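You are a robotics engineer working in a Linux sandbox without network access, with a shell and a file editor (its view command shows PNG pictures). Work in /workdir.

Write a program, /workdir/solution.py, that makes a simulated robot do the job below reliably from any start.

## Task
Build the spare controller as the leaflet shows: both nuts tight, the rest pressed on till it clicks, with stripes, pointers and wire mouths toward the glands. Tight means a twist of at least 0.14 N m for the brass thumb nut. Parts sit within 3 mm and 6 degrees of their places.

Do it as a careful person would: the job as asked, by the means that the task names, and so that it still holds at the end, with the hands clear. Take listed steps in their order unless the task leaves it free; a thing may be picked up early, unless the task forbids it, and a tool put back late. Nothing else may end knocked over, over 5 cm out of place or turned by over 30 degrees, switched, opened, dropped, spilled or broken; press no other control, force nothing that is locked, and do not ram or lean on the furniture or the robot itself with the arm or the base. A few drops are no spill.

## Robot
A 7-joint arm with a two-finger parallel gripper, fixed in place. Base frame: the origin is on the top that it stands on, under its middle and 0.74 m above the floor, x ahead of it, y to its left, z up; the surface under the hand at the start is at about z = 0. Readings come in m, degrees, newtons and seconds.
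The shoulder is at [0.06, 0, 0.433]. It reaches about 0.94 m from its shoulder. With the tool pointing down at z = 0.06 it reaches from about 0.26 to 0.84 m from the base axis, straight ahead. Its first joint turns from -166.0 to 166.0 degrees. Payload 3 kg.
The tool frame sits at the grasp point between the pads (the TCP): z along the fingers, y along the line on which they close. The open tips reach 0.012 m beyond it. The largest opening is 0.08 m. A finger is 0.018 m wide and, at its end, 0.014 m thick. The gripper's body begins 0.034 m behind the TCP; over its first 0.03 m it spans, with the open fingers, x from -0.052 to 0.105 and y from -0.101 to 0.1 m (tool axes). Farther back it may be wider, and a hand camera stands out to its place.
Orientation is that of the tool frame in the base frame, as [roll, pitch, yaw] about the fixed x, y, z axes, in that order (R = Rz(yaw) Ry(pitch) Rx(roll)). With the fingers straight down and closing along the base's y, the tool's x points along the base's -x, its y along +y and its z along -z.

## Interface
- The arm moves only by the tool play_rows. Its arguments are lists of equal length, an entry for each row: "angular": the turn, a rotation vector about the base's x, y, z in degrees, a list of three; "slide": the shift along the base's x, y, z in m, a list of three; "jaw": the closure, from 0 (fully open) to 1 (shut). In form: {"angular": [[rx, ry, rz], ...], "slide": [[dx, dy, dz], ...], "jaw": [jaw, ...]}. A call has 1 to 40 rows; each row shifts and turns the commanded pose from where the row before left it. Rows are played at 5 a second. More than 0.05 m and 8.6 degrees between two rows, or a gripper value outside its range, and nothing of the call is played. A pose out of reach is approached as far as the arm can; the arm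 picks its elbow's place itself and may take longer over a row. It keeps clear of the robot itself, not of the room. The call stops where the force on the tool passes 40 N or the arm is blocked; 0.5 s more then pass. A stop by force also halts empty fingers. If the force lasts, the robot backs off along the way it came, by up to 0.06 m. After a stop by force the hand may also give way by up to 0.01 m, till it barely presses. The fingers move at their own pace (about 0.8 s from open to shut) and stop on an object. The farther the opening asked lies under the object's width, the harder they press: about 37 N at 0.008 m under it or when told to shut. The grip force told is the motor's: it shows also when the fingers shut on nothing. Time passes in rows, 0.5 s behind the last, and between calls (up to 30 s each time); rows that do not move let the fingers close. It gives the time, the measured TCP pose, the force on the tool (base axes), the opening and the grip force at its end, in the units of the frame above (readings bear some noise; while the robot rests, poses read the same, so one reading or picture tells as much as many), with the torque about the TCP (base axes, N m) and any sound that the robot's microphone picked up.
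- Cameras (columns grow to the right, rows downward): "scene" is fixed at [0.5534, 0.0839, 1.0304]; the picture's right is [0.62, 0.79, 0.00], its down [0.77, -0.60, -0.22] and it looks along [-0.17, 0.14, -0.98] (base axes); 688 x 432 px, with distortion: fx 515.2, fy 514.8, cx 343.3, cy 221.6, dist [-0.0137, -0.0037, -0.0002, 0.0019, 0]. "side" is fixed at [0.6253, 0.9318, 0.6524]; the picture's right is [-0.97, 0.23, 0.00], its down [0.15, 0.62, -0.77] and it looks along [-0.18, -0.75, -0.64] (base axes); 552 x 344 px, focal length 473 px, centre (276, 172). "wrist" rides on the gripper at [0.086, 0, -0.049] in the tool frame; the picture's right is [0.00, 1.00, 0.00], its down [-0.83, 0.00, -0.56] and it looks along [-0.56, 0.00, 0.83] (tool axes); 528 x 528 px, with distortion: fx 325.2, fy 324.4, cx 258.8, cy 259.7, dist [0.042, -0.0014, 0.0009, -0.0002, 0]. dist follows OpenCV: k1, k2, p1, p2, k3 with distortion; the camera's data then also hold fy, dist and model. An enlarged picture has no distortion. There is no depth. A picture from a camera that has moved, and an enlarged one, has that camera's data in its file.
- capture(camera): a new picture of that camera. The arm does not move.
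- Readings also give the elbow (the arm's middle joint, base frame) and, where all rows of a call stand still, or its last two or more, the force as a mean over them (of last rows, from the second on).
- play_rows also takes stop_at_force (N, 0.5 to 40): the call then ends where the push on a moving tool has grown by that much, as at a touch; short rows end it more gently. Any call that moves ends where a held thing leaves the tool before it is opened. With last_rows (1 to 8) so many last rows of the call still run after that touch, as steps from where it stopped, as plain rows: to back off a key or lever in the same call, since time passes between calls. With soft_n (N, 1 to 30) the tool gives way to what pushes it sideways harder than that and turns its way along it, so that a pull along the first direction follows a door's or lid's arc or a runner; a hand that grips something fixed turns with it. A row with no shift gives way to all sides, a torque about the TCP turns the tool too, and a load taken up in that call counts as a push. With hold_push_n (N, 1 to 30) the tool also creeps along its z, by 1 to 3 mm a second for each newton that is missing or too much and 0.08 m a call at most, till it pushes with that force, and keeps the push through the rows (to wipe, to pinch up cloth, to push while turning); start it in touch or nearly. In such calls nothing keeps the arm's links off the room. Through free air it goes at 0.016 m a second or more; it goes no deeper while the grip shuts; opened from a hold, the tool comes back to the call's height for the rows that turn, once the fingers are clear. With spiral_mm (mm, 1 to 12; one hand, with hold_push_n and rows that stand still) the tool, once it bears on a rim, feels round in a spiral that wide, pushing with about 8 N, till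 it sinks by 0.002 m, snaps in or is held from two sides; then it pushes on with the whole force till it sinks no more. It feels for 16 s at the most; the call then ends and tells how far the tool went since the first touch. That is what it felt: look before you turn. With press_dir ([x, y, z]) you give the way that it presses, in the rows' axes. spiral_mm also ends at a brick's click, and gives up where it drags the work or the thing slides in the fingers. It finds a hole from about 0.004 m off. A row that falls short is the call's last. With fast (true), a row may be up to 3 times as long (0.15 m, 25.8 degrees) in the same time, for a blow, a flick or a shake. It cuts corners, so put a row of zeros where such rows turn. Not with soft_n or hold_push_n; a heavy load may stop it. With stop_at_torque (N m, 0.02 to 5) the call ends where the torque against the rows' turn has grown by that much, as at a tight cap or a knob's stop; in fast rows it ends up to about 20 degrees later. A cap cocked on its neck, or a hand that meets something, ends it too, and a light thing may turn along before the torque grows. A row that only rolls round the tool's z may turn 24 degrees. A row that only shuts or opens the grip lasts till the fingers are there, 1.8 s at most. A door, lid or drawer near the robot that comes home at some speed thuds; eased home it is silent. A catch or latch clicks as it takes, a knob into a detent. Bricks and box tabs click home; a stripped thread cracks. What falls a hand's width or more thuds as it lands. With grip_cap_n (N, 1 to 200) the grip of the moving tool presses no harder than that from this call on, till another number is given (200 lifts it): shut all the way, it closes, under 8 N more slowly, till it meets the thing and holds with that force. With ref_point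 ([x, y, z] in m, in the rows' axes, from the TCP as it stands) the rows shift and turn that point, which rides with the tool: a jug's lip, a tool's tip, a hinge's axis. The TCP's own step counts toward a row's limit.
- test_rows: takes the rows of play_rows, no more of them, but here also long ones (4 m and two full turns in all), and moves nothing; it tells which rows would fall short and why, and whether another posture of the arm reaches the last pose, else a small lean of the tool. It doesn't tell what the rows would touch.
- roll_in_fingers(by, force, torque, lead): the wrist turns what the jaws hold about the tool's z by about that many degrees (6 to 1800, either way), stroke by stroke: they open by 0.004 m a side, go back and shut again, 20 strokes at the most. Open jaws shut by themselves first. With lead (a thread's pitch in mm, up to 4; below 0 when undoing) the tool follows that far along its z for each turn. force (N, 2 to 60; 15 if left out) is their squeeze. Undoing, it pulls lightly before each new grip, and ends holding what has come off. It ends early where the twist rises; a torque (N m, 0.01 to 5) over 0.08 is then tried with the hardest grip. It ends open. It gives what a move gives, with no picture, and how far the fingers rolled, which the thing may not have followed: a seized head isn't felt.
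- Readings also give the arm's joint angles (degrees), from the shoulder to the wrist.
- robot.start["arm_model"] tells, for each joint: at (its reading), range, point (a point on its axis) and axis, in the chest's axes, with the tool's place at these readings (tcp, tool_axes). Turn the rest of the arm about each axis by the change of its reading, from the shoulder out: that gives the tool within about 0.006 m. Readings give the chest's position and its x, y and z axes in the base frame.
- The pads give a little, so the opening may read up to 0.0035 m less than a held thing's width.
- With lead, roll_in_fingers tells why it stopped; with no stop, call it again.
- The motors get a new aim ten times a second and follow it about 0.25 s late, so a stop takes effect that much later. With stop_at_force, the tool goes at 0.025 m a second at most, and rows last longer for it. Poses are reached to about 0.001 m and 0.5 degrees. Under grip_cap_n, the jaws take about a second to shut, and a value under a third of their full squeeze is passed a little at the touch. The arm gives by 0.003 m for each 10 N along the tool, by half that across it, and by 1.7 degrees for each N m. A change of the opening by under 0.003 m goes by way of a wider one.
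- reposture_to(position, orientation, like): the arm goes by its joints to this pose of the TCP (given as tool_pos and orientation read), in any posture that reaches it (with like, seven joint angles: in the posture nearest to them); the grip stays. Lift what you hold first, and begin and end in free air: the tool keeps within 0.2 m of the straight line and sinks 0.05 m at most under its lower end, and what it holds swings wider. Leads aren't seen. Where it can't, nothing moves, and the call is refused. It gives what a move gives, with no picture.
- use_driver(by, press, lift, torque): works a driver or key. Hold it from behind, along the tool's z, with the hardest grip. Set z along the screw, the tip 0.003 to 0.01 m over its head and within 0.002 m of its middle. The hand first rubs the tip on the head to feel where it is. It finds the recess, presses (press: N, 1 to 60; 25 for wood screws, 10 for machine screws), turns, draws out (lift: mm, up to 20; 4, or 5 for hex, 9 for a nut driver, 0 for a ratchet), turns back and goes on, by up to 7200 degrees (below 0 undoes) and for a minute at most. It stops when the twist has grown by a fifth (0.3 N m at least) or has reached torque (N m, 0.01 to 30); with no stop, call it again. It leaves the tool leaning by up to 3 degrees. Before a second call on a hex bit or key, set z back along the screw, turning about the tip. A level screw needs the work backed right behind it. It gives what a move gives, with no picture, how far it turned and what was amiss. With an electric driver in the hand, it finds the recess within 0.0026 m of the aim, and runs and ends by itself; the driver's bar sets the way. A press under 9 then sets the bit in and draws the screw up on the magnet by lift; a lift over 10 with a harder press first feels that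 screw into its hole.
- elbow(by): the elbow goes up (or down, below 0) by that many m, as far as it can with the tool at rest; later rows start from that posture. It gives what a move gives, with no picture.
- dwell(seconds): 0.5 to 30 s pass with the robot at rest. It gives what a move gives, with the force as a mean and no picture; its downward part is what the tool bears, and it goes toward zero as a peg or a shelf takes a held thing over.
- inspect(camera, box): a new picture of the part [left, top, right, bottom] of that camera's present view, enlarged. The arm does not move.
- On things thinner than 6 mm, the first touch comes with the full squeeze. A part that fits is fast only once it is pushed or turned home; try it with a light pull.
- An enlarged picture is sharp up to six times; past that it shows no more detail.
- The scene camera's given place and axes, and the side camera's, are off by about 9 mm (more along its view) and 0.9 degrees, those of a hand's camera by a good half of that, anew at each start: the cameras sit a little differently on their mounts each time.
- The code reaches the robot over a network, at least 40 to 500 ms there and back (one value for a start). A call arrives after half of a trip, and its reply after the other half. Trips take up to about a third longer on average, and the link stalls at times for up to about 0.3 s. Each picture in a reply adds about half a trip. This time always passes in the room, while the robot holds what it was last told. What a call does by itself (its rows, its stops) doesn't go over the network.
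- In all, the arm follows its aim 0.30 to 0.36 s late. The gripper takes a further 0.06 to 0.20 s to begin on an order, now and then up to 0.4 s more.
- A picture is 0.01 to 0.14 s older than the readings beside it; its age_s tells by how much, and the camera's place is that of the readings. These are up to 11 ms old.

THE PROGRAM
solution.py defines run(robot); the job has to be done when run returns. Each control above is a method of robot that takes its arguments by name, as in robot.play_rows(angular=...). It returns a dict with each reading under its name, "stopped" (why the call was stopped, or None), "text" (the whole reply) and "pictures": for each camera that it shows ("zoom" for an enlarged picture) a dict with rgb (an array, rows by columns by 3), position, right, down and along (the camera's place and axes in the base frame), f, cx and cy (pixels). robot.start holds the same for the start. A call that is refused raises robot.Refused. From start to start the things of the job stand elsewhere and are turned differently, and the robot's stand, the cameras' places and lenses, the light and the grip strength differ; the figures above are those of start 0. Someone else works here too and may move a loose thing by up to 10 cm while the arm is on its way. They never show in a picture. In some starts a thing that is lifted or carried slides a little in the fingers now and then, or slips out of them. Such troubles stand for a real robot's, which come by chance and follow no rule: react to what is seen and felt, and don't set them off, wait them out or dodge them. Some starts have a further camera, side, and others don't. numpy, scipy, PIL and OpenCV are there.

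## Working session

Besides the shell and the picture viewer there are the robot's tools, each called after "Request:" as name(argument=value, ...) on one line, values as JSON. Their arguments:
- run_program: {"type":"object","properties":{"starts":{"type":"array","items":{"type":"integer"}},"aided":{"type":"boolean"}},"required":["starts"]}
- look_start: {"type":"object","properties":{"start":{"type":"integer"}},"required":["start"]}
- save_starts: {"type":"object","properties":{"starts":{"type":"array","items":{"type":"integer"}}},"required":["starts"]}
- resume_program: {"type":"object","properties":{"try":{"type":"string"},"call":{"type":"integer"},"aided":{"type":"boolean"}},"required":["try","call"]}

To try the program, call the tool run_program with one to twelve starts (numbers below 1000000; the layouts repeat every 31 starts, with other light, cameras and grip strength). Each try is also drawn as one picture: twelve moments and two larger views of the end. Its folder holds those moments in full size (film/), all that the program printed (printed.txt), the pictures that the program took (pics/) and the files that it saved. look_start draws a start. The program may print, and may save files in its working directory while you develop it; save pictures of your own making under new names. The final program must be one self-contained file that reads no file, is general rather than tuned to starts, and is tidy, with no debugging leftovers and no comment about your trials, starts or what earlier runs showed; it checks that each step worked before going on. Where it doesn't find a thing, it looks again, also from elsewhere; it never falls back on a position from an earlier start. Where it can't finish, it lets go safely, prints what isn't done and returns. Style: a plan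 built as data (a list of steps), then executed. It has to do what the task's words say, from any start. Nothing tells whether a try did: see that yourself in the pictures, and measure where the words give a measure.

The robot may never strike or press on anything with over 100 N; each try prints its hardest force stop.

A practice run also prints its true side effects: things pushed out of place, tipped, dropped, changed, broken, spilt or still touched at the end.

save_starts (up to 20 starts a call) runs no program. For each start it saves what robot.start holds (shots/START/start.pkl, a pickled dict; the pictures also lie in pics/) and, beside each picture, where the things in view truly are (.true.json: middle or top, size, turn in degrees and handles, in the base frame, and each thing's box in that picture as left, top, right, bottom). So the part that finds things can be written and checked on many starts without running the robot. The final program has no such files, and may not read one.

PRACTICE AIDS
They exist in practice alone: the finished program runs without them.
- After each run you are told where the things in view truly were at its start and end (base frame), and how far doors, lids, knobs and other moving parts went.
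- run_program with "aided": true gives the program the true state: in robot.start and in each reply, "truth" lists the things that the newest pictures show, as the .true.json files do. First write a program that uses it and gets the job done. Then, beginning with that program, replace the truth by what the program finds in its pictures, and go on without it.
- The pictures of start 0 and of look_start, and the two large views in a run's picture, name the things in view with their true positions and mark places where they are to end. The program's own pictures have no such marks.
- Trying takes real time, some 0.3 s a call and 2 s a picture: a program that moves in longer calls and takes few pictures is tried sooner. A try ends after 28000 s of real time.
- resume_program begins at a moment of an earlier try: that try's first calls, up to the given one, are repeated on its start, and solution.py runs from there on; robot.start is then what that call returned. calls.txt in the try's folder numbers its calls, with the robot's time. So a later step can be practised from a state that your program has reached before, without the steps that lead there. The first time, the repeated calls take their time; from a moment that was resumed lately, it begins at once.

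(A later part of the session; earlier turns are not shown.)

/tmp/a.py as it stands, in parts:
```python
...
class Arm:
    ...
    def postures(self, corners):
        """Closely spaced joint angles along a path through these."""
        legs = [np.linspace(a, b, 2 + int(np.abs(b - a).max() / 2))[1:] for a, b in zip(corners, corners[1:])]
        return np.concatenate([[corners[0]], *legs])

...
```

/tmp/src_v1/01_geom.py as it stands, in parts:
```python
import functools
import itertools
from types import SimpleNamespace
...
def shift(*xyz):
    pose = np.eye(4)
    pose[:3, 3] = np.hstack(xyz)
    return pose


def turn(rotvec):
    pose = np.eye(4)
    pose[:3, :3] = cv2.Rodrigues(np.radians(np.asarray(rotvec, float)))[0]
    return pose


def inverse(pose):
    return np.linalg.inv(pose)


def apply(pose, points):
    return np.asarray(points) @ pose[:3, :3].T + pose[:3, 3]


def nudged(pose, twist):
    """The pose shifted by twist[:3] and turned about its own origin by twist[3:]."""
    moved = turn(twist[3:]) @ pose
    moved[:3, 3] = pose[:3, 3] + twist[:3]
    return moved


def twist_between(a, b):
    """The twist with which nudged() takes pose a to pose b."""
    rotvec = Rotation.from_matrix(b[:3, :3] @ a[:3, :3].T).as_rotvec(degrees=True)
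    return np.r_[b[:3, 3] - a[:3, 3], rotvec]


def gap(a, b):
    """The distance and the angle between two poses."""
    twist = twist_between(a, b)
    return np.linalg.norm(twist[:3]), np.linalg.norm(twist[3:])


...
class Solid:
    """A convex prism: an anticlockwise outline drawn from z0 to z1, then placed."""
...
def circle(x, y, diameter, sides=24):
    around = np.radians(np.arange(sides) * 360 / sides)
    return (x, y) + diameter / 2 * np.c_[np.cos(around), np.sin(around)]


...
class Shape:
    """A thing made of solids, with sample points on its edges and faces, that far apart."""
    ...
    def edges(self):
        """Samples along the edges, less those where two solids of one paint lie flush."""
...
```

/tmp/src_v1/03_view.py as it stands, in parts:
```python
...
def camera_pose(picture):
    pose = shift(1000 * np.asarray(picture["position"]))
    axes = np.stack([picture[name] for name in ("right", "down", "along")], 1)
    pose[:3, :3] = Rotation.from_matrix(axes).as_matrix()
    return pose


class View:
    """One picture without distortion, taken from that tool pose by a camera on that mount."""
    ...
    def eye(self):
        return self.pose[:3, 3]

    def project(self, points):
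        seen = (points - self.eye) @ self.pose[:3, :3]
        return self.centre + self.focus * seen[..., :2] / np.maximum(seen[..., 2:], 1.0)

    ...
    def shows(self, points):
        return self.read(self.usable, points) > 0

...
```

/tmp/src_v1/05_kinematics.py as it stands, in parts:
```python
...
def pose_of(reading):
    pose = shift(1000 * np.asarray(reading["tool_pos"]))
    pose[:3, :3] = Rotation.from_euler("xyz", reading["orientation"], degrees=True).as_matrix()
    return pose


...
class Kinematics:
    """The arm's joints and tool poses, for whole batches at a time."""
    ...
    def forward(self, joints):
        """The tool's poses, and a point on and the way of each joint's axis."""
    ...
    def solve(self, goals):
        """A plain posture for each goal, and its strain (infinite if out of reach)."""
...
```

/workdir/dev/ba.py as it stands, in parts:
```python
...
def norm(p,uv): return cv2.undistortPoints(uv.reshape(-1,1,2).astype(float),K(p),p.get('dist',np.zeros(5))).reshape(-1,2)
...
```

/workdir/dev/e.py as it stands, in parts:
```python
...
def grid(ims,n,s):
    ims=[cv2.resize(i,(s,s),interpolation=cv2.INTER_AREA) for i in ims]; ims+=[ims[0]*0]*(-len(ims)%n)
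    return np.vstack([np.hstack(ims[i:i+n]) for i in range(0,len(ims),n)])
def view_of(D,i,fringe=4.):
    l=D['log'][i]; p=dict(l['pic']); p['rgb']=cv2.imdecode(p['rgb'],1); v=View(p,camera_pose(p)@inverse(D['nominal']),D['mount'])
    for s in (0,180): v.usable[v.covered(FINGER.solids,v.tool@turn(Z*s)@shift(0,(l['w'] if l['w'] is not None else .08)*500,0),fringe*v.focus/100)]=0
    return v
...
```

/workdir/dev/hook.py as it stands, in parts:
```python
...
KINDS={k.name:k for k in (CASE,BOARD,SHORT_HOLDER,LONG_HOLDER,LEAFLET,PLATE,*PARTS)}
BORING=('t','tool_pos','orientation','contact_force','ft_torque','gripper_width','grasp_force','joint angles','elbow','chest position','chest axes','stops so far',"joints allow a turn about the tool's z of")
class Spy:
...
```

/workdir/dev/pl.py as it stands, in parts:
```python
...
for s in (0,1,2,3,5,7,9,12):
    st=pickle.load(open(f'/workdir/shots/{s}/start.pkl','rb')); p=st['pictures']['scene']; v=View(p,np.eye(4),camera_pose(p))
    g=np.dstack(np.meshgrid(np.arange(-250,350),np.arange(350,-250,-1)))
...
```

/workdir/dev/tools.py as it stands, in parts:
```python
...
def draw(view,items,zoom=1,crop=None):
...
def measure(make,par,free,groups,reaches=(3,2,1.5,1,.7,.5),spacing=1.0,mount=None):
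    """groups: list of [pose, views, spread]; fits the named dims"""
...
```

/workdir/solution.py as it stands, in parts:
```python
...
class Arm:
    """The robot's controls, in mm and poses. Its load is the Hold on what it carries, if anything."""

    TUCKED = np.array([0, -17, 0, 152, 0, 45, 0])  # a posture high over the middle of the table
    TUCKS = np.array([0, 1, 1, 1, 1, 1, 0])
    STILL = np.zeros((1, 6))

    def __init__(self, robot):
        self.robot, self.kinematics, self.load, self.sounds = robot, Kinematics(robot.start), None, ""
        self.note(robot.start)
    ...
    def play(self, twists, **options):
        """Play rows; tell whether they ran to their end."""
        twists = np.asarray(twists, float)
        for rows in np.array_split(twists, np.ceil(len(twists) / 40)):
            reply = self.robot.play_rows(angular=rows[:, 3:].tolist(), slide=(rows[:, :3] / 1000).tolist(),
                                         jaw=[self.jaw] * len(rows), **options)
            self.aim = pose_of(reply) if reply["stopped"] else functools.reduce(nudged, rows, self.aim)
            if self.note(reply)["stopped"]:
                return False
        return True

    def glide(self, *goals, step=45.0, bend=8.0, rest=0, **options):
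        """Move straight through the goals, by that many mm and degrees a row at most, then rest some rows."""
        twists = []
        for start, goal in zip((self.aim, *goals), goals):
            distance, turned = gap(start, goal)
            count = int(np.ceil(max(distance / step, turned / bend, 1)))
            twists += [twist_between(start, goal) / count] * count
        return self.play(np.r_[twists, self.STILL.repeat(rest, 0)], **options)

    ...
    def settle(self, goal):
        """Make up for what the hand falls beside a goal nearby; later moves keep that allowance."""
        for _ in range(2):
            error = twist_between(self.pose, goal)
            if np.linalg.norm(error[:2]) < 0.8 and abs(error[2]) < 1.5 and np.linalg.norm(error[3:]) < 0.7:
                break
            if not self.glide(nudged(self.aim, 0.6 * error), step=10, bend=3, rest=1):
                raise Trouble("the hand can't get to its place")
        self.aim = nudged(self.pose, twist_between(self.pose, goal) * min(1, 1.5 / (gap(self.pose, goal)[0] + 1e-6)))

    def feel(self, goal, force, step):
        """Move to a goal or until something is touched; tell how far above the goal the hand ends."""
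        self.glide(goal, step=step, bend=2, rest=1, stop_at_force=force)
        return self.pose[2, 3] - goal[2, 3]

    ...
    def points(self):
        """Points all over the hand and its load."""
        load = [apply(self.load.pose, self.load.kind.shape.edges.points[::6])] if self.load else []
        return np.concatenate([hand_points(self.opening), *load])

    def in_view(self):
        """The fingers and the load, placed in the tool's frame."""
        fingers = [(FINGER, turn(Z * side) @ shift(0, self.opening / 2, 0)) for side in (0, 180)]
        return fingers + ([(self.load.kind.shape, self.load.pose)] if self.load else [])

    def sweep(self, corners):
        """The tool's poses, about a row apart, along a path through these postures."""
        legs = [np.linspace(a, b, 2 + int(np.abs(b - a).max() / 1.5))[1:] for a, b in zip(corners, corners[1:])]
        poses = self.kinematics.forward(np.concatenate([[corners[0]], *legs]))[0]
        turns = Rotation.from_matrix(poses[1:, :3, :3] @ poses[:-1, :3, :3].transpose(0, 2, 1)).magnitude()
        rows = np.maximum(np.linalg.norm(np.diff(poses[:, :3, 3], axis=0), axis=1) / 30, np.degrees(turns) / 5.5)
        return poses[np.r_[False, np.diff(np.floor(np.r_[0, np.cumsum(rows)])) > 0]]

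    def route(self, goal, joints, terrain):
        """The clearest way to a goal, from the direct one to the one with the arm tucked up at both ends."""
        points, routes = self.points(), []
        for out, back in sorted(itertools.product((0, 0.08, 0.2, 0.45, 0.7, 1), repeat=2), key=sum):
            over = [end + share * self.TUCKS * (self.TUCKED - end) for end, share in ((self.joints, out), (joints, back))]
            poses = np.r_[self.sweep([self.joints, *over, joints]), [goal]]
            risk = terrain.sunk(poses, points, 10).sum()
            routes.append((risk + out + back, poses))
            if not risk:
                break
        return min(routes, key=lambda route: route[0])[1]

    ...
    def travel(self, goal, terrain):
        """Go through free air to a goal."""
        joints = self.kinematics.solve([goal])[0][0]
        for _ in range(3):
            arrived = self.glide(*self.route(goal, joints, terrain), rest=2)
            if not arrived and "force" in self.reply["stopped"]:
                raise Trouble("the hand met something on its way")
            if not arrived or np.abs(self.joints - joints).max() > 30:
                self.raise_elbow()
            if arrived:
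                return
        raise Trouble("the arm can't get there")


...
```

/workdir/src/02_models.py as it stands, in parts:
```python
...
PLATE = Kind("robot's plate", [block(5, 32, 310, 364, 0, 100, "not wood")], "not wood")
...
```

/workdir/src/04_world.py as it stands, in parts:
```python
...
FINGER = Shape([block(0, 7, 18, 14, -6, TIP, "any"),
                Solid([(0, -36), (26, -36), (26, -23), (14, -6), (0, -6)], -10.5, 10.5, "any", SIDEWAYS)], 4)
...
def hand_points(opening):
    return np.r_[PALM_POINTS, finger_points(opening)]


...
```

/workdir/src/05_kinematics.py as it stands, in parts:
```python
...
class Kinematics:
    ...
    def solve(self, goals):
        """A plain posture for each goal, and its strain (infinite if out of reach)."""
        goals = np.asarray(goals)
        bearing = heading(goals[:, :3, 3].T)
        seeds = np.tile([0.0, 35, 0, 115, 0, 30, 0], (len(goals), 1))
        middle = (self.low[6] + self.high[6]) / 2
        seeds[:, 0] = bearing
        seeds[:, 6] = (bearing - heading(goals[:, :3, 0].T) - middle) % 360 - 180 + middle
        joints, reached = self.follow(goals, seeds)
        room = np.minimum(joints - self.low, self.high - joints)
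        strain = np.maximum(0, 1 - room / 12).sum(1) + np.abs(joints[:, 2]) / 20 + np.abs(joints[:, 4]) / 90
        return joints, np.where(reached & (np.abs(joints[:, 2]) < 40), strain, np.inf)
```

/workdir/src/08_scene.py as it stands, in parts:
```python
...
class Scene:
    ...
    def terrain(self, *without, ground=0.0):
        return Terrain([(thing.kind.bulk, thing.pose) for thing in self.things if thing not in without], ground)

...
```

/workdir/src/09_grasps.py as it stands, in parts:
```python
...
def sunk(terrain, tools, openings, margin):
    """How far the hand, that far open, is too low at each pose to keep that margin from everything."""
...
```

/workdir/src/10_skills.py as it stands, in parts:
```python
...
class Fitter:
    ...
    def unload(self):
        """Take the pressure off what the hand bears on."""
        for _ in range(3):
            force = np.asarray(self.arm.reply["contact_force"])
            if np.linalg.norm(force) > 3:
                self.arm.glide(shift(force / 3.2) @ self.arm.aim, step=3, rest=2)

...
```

```bash
cd /workdir; cp -r src /tmp/src_024; cat > src/06_arm.py <<'EOF'


# ---------------------------------------------------------------- moving

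class Trouble(Exception):
    """Something went otherwise than planned; place is where to look for the thing concerned."""

    def __init__(self, what, place=None):
        super().__init__(what)
        self.place = place


class Arm:
    """The robot's controls, in mm and poses. Its load is the Hold on what it carries, if anything."""

    TUCKED = np.array([0, -17, 0, 152, 0, 45, 0])  # a posture high over the middle of the table
    TUCKS = np.array([0, 1, 1, 1, 1, 1, 0])
    STILL = np.zeros((1, 6))

    def __init__(self, robot):
        self.robot, self.kinematics, self.load, self.clicked = robot, Kinematics(robot.start), None, False
        self.note(robot.start)
        self.aim, self.jaw, self.lens = self.pose, 0.0, robot.start["pictures"]["wrist"]
        self.mount = inverse(self.pose) @ camera_pose(self.lens)

    def note(self, reply):
        """Take in a reply's readings; tell why the call was stopped, if it was."""
        self.pose, self.joints = pose_of(reply), np.asarray(reply["joint angles"], float)
        self.opening, self.force = 1000 * reply["gripper_width"], np.asarray(reply["contact_force"], float)
        self.stopped = reply["stopped"] or ("out of reach" if "out of reach" in reply["text"] else "")
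        for sound in re.findall("snap|click|pop", " ".join(re.findall("heard.*", reply["text"]))):
            self.clicked = sound != "pop"
        if self.stopped:
            self.aim = self.pose
        if self.load and self.opening < 3:
            kind, self.load = self.load.kind, None
            raise Trouble(f"the {kind.name} has slipped out of the fingers")
        return self.stopped

    def play(self, twists, **options):
        """Play rows; tell whether they ran to their end."""
        twists = np.asarray(twists, float)
        for rows in np.array_split(twists, np.ceil(len(twists) / 40)):
            self.aim = functools.reduce(nudged, rows, self.aim)
            if self.note(self.robot.play_rows(angular=rows[:, 3:].tolist(), slide=(rows[:, :3] / 1000).tolist(),
                                              jaw=[self.jaw] * len(rows), **options)):
                return False
        return True

    def glide(self, *goals, step=47.0, bend=8.3, rest=0, **options):
        """Move straight through the goals, by that many mm and degrees a row at most, then rest some rows."""
        twists = []
        for start, goal in zip((self.aim, *goals), goals):
            distance, turned = gap(start, goal)
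            count = int(np.ceil(max(distance / step, turned / bend, 1)))
            twists += [twist_between(start, goal) / count] * count
        return self.play(np.r_[twists, self.STILL.repeat(rest, 0)], **options)

    def rise(self, by, **options):
        return self.glide(shift(0, 0, by) @ self.aim, **options)

    def settle(self, goal):
        """Make up for what the hand falls beside a goal nearby; later moves keep that allowance."""
        for _ in range(2):
            error = twist_between(self.pose, goal)
            if np.linalg.norm(error[:2]) < 0.8 and abs(error[2]) < 1.5 and np.linalg.norm(error[3:]) < 0.7:
                break
            if not self.glide(nudged(self.aim, 0.6 * error), step=10, bend=3, rest=1):
                raise Trouble("the hand can't get to its place")
        self.aim = nudged(self.pose, twist_between(self.pose, goal) * min(1, 1.5 / (gap(self.pose, goal)[0] + 1e-6)))

    def feel(self, goal, force, step):
        """Move to a goal or until something is touched; tell how far above the goal the hand ends."""
        self.glide(goal, step=step, bend=2, rest=1, stop_at_force=force)
        return self.pose[2, 3] - goal[2, 3]

    def relax(self):
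        """Take the pressure off what the hand bears on."""
        for _ in range(3):
            if np.linalg.norm(self.force) > 3:
                self.glide(shift(self.force / 3.2) @ self.aim, step=3, rest=2)

    def grip(self, opening, force=200):
        self.jaw = float(np.clip(1 - opening / 80, 0, 1))
        self.play(self.STILL, grip_cap_n=force)

    def points(self):
        """Points all over the hand and its load."""
        load = [apply(self.load.pose, self.load.kind.shape.edges.points[::6])] if self.load else []
        return np.concatenate([hand_points(self.opening), *load])

    def in_view(self):
        """The fingers and the load, placed in the tool's frame."""
        fingers = [(FINGER, turn(Z * side) @ shift(0, self.opening / 2, 0)) for side in (0, 180)]
        return fingers + ([(self.load.kind.shape, self.load.pose)] if self.load else [])

    def plain_posture(self):
        """The plain posture for the hand's present pose, or the present one if there is none like it."""
        (joints,), (strain,) = self.kinematics.solve([self.pose])
        return joints if strain < np.inf and abs(joints[6] - self.joints[6]) < 150 else self.joints

    def sweep(self, corners):
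        """The tool's poses, about a row apart, along a path through these postures."""
        legs = [np.linspace(a, b, 2 + int(np.abs(b - a).max() / 0.7))[1:] for a, b in zip(corners, corners[1:])]
        poses = self.kinematics.forward(np.concatenate([[corners[0]], *legs]))[0]
        turns = Rotation.from_matrix(poses[1:, :3, :3] @ poses[:-1, :3, :3].transpose(0, 2, 1)).magnitude()
        rows = np.maximum(np.linalg.norm(np.diff(poses[:, :3, 3], axis=0), axis=1) / 36, np.degrees(turns) / 6.8)
        return poses[np.r_[False, np.diff(np.floor(np.r_[0, np.cumsum(rows)])) > 0]]

    def route(self, goal, terrain):
        """The clearest way to a goal, from the direct one to the one with the arm tucked up at both ends."""
        ends, points, routes = (self.plain_posture(), self.kinematics.solve([goal])[0][0]), self.points(), []
        for shares in sorted(itertools.product((0, 0.08, 0.2, 0.45, 0.7, 1), repeat=2), key=sum):
            over = [end + share * self.TUCKS * (self.TUCKED - end) for end, share in zip(ends, shares)]
            poses = np.r_[[self.pose], self.sweep([ends[0], *over, ends[1]]), [goal]]
            depths = terrain.sunk(poses, points, 10)
            routes.append((depths[1:].sum() + sum(shares), poses[1:], depths))
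            if not depths[1:].any():
                break
        _, poses, depths = min(routes, key=lambda route: route[0])
        if depths.max() > max(depths[0], depths[-1]) + 40:
            raise Trouble("the hand has no clear way")
        return poses

    def straighten(self, terrain):
        """Go back to the plain posture where the arm has drifted from it and the hand has room to sway."""
        joints = self.plain_posture()
        if np.abs(joints - self.joints).max() > 25 or self.stopped:
            depths = terrain.sunk(np.r_[[self.pose], self.sweep([self.joints, joints])], self.points(), 10)
            if depths.max() < depths[0] + 8:
                angles = Rotation.from_matrix(self.aim[:3, :3]).as_euler("xyz", degrees=True)
                with contextlib.suppress(self.robot.Refused):
                    self.note(self.robot.reposture_to(position=(self.aim[:3, 3] / 1000).tolist(),
                                                      orientation=angles.tolist(), like=joints.tolist()))

    def travel(self, goal, terrain, slack):
        """Go through free air to a goal, or to within that many mm of it."""
        for _ in range(3):
            self.glide(*self.route(goal, terrain), rest=2)
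            if "force" in self.stopped:
                raise Trouble("the hand met something on its way")
            self.straighten(terrain)
            if np.less(gap(self.pose, goal), (slack, slack / 2)).all():
                return
        raise Trouble("the arm can't get there")
EOF
sed -i 's/^import functools$/import contextlib\nimport functools/; s/^import itertools$/import itertools\nimport re/' src/01_geom.py; head -12 src/01_geom.py; python3 - <<'EOF'
import pickle
s=pickle.load(open('/workdir/shots/0/start.pkl','rb')); print(s.keys()); print(repr(s.get('stopped'))); print(s['text'][:1500])
EOF
```

```text
import contextlib
import functools
import itertools
import re
from types import SimpleNamespace

import cv2
import numpy as np
from scipy.optimize import least_squares
from scipy.spatial.transform import Rotation

# ---------------------------------------------------------------- geometry
dict_keys(['stopped', 'text', 't', 'tool_pos', 'orientation', 'contact_force', 'ft_torque', 'gripper_width', 'grasp_force', 'joint angles', 'elbow', 'chest position', 'chest axes', 'pictures', 'arm_model'])
None
t: 0.0
tool_pos: [0.4945, 0.2621, 0.308]
orientation: [-180.0, 0.0, -180.0]
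contact_force: [0.3, -0.5, 0.3]
ft_torque: [-0.02, 0.0, 0.0]
gripper_width: 0.08
grasp_force: 0.1
joint angles: [30.2, 3.2, 0.9, 134.5, -0.1, 42.3, 31.2]
elbow: [0.1472, 0.0518, 0.7444]
chest position: [-0.0, -0.0002, 0.433]
chest axes: [[1.0, -0.0002, 0.0], [0.0002, 1.0, 0.0], [0.0, 0.0, 1.0]]
```

```bash
cd /workdir; cat > dev/a1.py <<'EOF'
from e import *
import json
out=[]
for n in range(31):
    T={}
    for f in glob.glob(f'/workdir/shots/{n}/pics/*.true.json'):
        d=json.load(open(f))
        for t in (d if isinstance(d,list) else d.get('things',d)):
            if 'centre' in t: T[t['name'],tuple(t['centre'])]=t
    for (name,c),t in T.items():
        c=np.array(c)*1000
        if 'leaflet' in name: continue
        d=PLATE.shape.distance(np.array([[c[0],c[1],50.]]))[0]
        if d<(110 if 'circuit' in name else 60) or np.hypot(*c[:2])>835: print(n,name,c.round(),'plate',round(d),'r',round(np.hypot(*c[:2])),t['yaw'],t['tilt'])
EOF
cd dev; python3 a1.py; python3 - <<'EOF'
import cv2,numpy as np,glob
ims=[cv2.imread(f) for f in sorted(glob.glob('/workdir/shots/14/pics/*.png'))]
print([i.shape for i in ims])
ims=[cv2.resize(i,(int(i.shape[1]*560/i.shape[0]),560)) for i in ims if i.shape[0]!=i.shape[1]]
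cv2.imwrite('/tmp/p.png',np.hstack(ims))
EOF
```

```text
1 capacitor [211. 140.  11.] plate 51 r 253 162.0 90
2 blade fuse [199. 214.   4.] plate 39 r 292 33.0 89
4 circuit board [122. 279.  13.] plate 65 r 305 -4.0 0
4 impeller [870. 265.   9.] plate 710 r 909 32.0 0
5 blade fuse [755. 446.   4.] plate 595 r 877 118.0 89
5 three-way terminal plug [826. 287.  12.] plate 666 r 874 -179.0 0
6 capacitor [217. 240.  11.] plate 57 r 324 -149.0 90
6 control knob [450. 727.   9.] plate 513 r 855 82.0 0
8 relay [ 839. -263.    9.] plate 679 r 879 -170.0 90
9 circuit board [200. 291.  13.] plate 77 r 353 -123.0 0
10 circuit board [777. 379.  13.] plate 617 r 865 -116.0 0
10 control knob [816. 235.   9.] plate 656 r 849 -159.0 0
11 circuit board [ 67. 293.  13.] plate 79 r 301 30.0 0
12 circuit board [107. 323.  13.] plate 109 r 340 -161.0 0
12 three-way terminal plug [799. 269.  12.] plate 639 r 843 21.0 0
13 control knob [861. 177.   9.] plate 701 r 879 179.0 0
14 circuit board [225.  91.  13.] plate 65 r 243 -40.0 0
14 blade fuse [ 797. -271.    4.] plate 637 r 842 166.0 89
14 impeller [ 803. -357.    9.] plate 643 r 879 -13.0 0
16 circuit board [ 111. -225.   13.] plate 75 r 251 -122.0 0
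18 circuit board [194. 297.  13.] plate 83 r 355 -75.0 0
18 four-way terminal plug [867. 203.  12.] plate 707 r 890 168.0 0
19 relay [ 332. -767.    9.] plate 617 r 836 164.0 90
20 control knob [176.  88.   9.] plate 16 r 197 173.0 0
21 circuit board [742. 459.  13.] plate 582 r 872 -107.0 0
25 capacitor [217. -19.  11.] plate 57 r 218 4.0 90
27 circuit board [244. 266.  13.] plate 84 r 361 -22.0 0
28 circuit board [242. 192.  13.] plate 82 r 309 -180.0 0
29 four-way terminal plug [186.  88.  12.] plate 26 r 206 -109.0 0
30 control knob [159. 174.   9.] plate -1 r 236 -98.0 0
[(432, 688, 3), (344, 552, 3), (528, 528, 3)]
```

View /tmp/p.png

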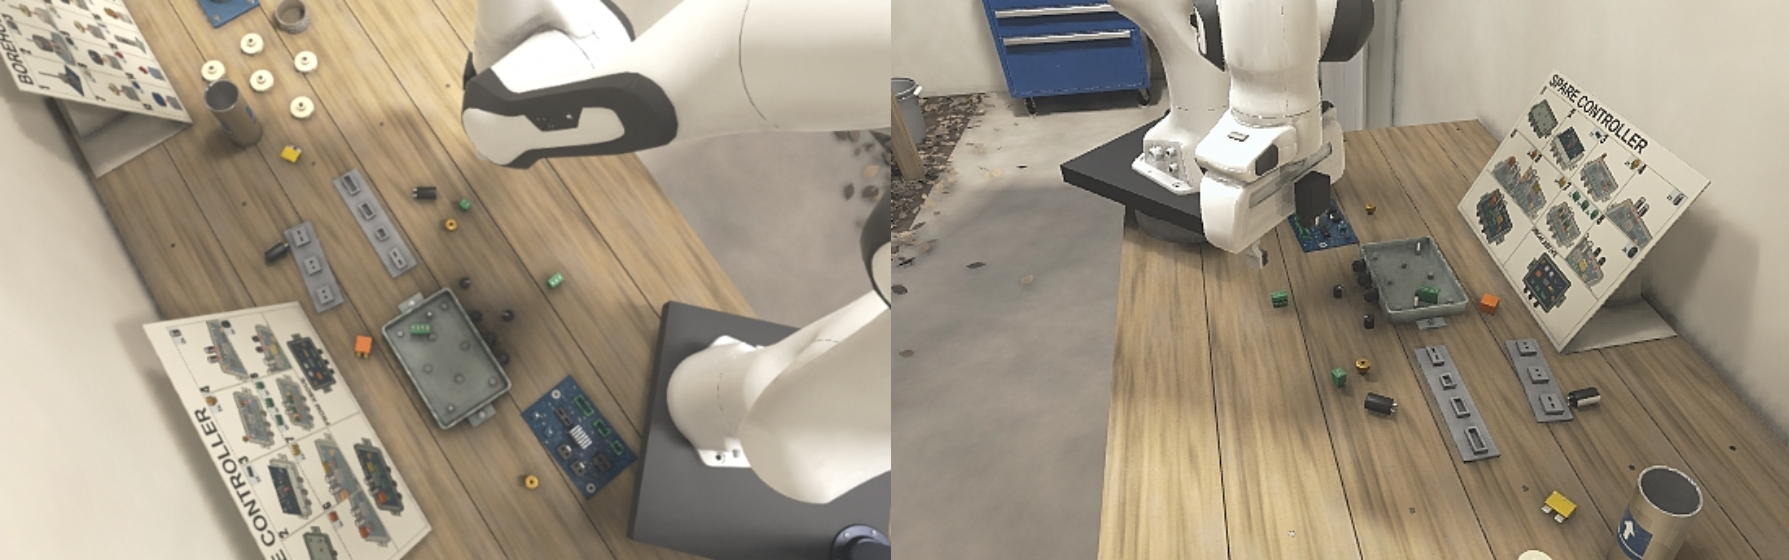

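```bash
cd /workdir; cat > dev/a2.py <<'EOF'
from e import *
ims=[]
for n,c in ((20,(176,88,9)),(29,(186,88,12)),(30,(159,174,9)),(25,(217,-19,11))):
    s=pickle.load(open(f'/workdir/shots/{n}/start.pkl','rb'))
    for name in ('scene','side'):
        if name not in s['pictures']: ims.append(np.zeros((432,688,3),np.uint8)); continue
        p=s['pictures'][name]; v=View(p,camera_pose(p),np.eye(4)); im=draw(v,[(PLATE.shape,np.eye(4))],1)
        u=v.project(np.array(c,float)); cv2.circle(im,tuple(u.astype(int)),12,(0,255,255),1); cv2.putText(im,f"{n} {name}",(4,16),0,.6,(0,255,255),1)
        ims.append(cv2.resize(im,(688,432)))
cv2.imwrite('/tmp/p.png',np.vstack([np.hstack(ims[i:i+2]) for i in range(0,8,2)]))
EOF
cd dev; python3 a2.py
```

```text
(no output)
```

View /tmp/p.png

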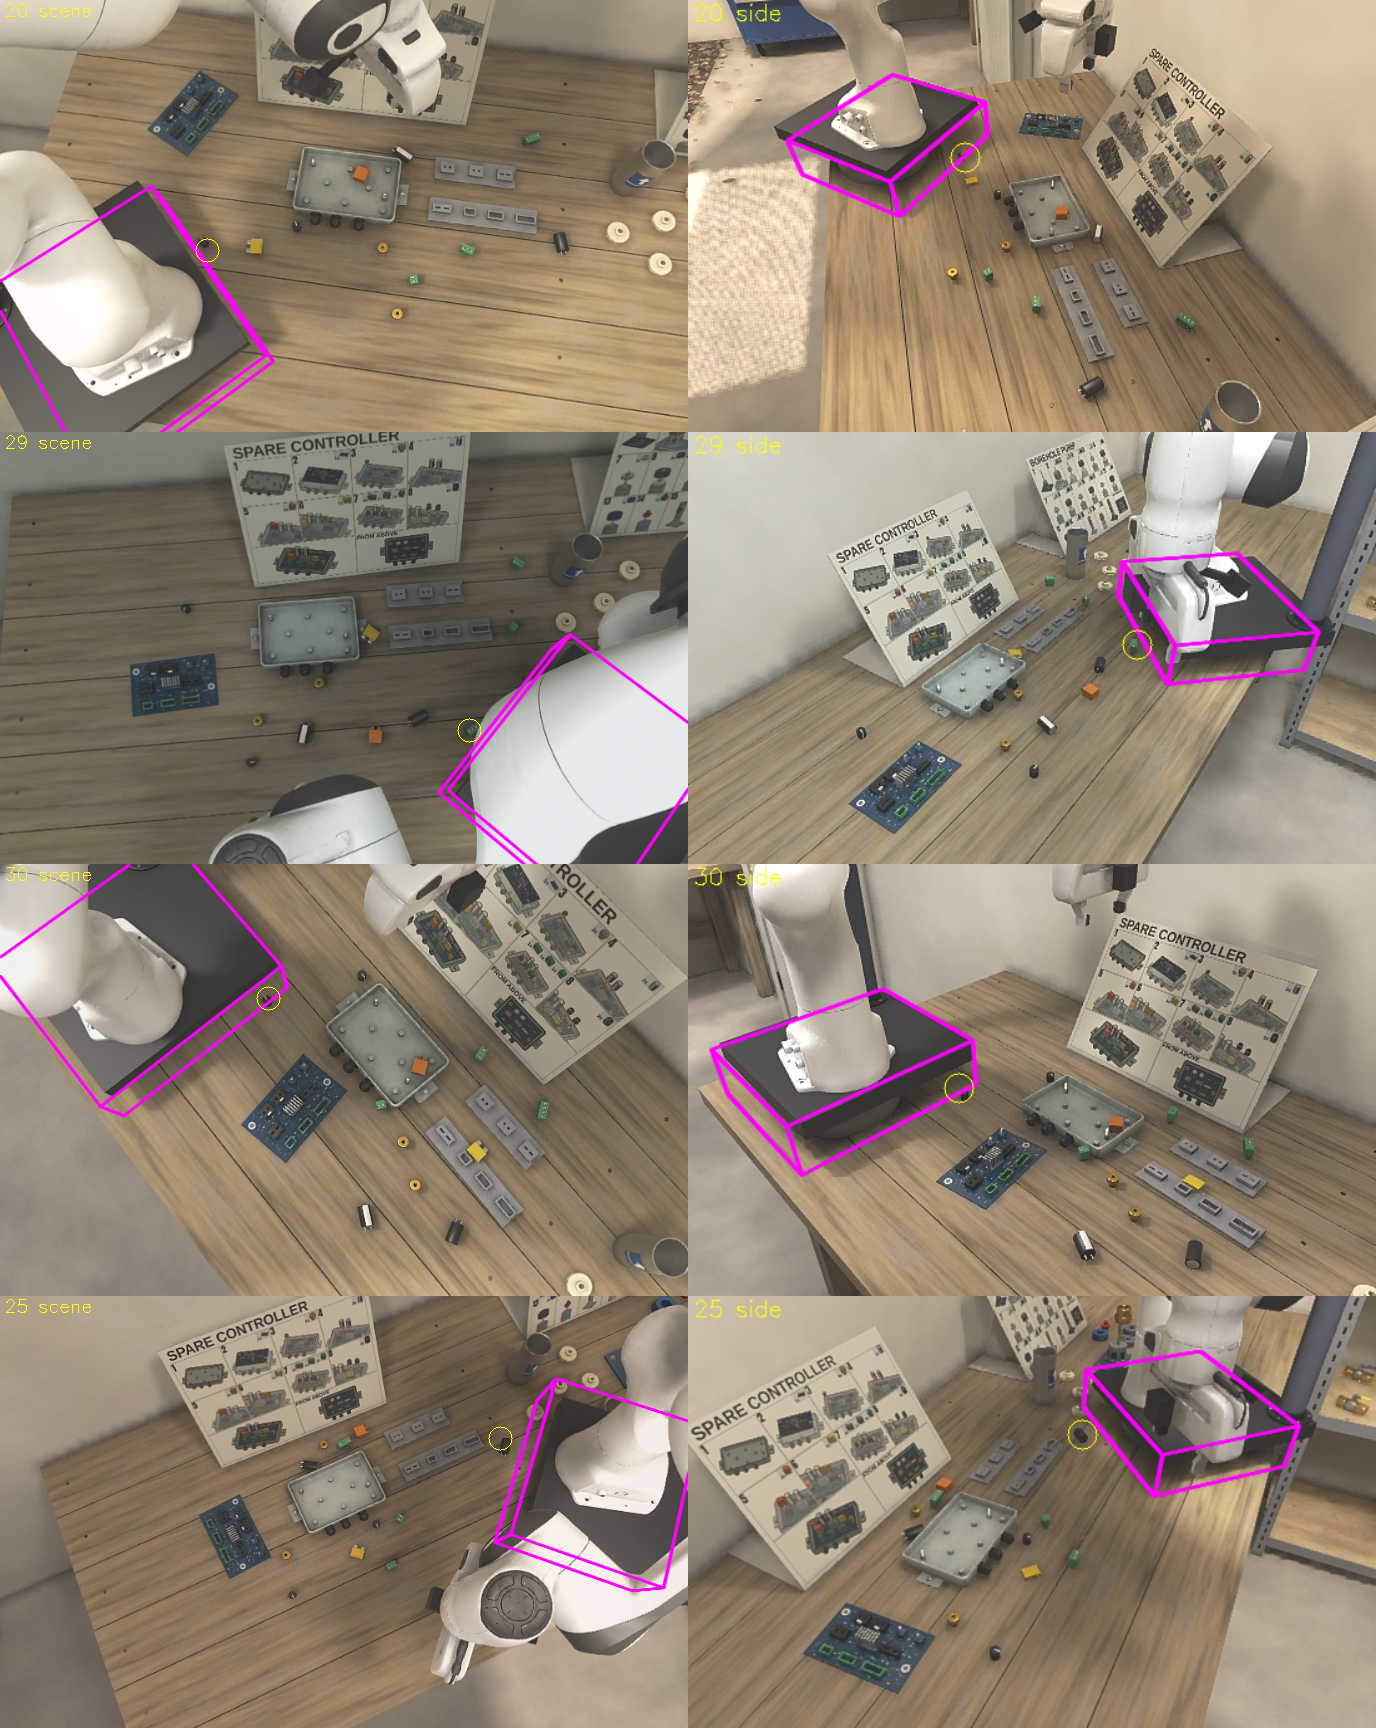

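```bash
cd /workdir; cat > dev/a3.py <<'EOF'
from e import *
ims=[]
def make(p): return [Solid([(p['x1'],p['y1']),(-200,p['y1']),(-200,p['y0']),(p['x1'],p['y0'])],p['z0'],p['z1'],'black')]
for r in ('024_start32','024_start33','021_start76','024_start34'):
    D=load(r); vs=[]
    for i,l in enumerate(D['log']):
        if 'examine' in l['tag']: continue
        v=view_of(D,i); k=sum(v.shows(np.array(c,float)) for c in ((150,200,90),(150,0,90),(150,-140,90),(150,100,90),(50,200,90)))
        if k>=1 and len(vs)<12: vs.append((k,v))
    vs=[v for k,v in sorted(vs,key=lambda a:-a[0])]
    print(r,len(vs))
    par=measure(make,dict(x1=150,y0=-140,y1=204,z0=72,z1=100),['x1','y0','y1','z0','z1'],[[np.eye(4),vs,[1e-3]*6]],reaches=(10,7,5,3,2),spacing=3)
    ims+=[draw(v,[(Shape(make(par),4),np.eye(4))]) for v in (vs*4)[:4]]
cv2.imwrite('/tmp/p.png',grid(ims,4,420))
EOF
cd dev; python3 a3.py
```

```text
024_start32 12
x1=145.72? y0=-135.53? y1=204.75? z0=67.45? z1=100.91? support 0.21
   pose [ 0.  0. -0.] [ 0. -0. -0.]
024_start33 12
x1=147.62 y0=-137.96? y1=197.46? z0=68.12? z1=101.62? support 0.12
   pose [ 0. -0. -0.] [ 0. -0. -0.]Traceback (most recent call last):
  File "/workdir/dev/a3.py", line 7, in <module>
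    if 'examine' in l['tag']: continue
                    ~^^^^^^^
KeyError: 'tag'
```

View /tmp/p.png

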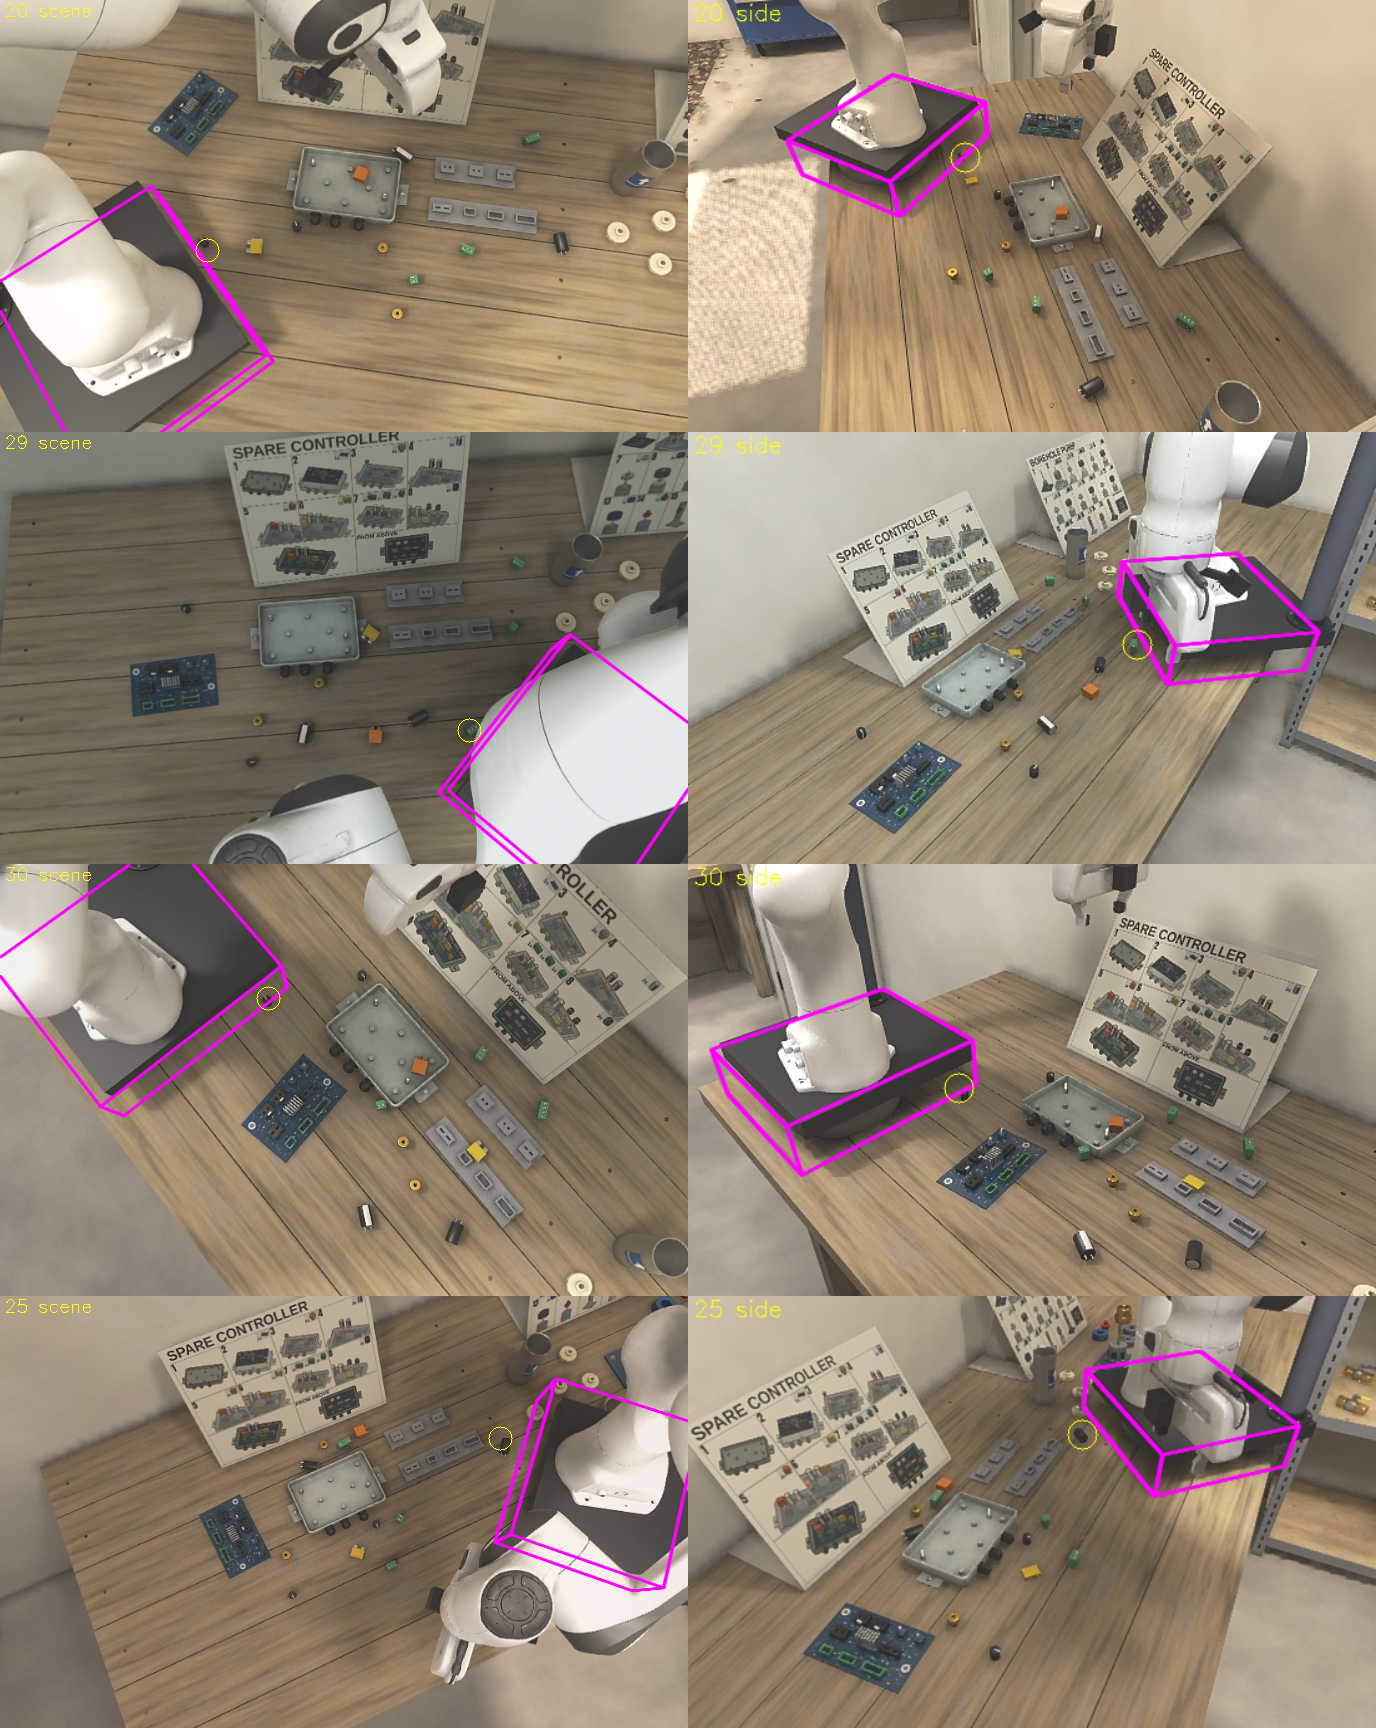

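```bash
cd /workdir/dev; sed -i "s/l\['tag'\]/l.get('tag','')/; s/grid(ims,4,420)/grid(ims,4,300)/" a3.py; python3 a3.py | grep -v pose
```

```text
024_start32 12
x1=145.72? y0=-135.53? y1=204.75? z0=67.45? z1=100.91? support 0.21
024_start33 12
x1=147.62 y0=-137.96? y1=197.46? z0=68.12? z1=101.62? support 0.12
021_start76 6
x1=146.64? y0=-131.10? y1=215.28? z0=68.50? z1=102.09? support 0.34
024_start34 12
x1=146.89? y0=-129.69? y1=201.78? z0=68.16? z1=101.82? support 0.16
```

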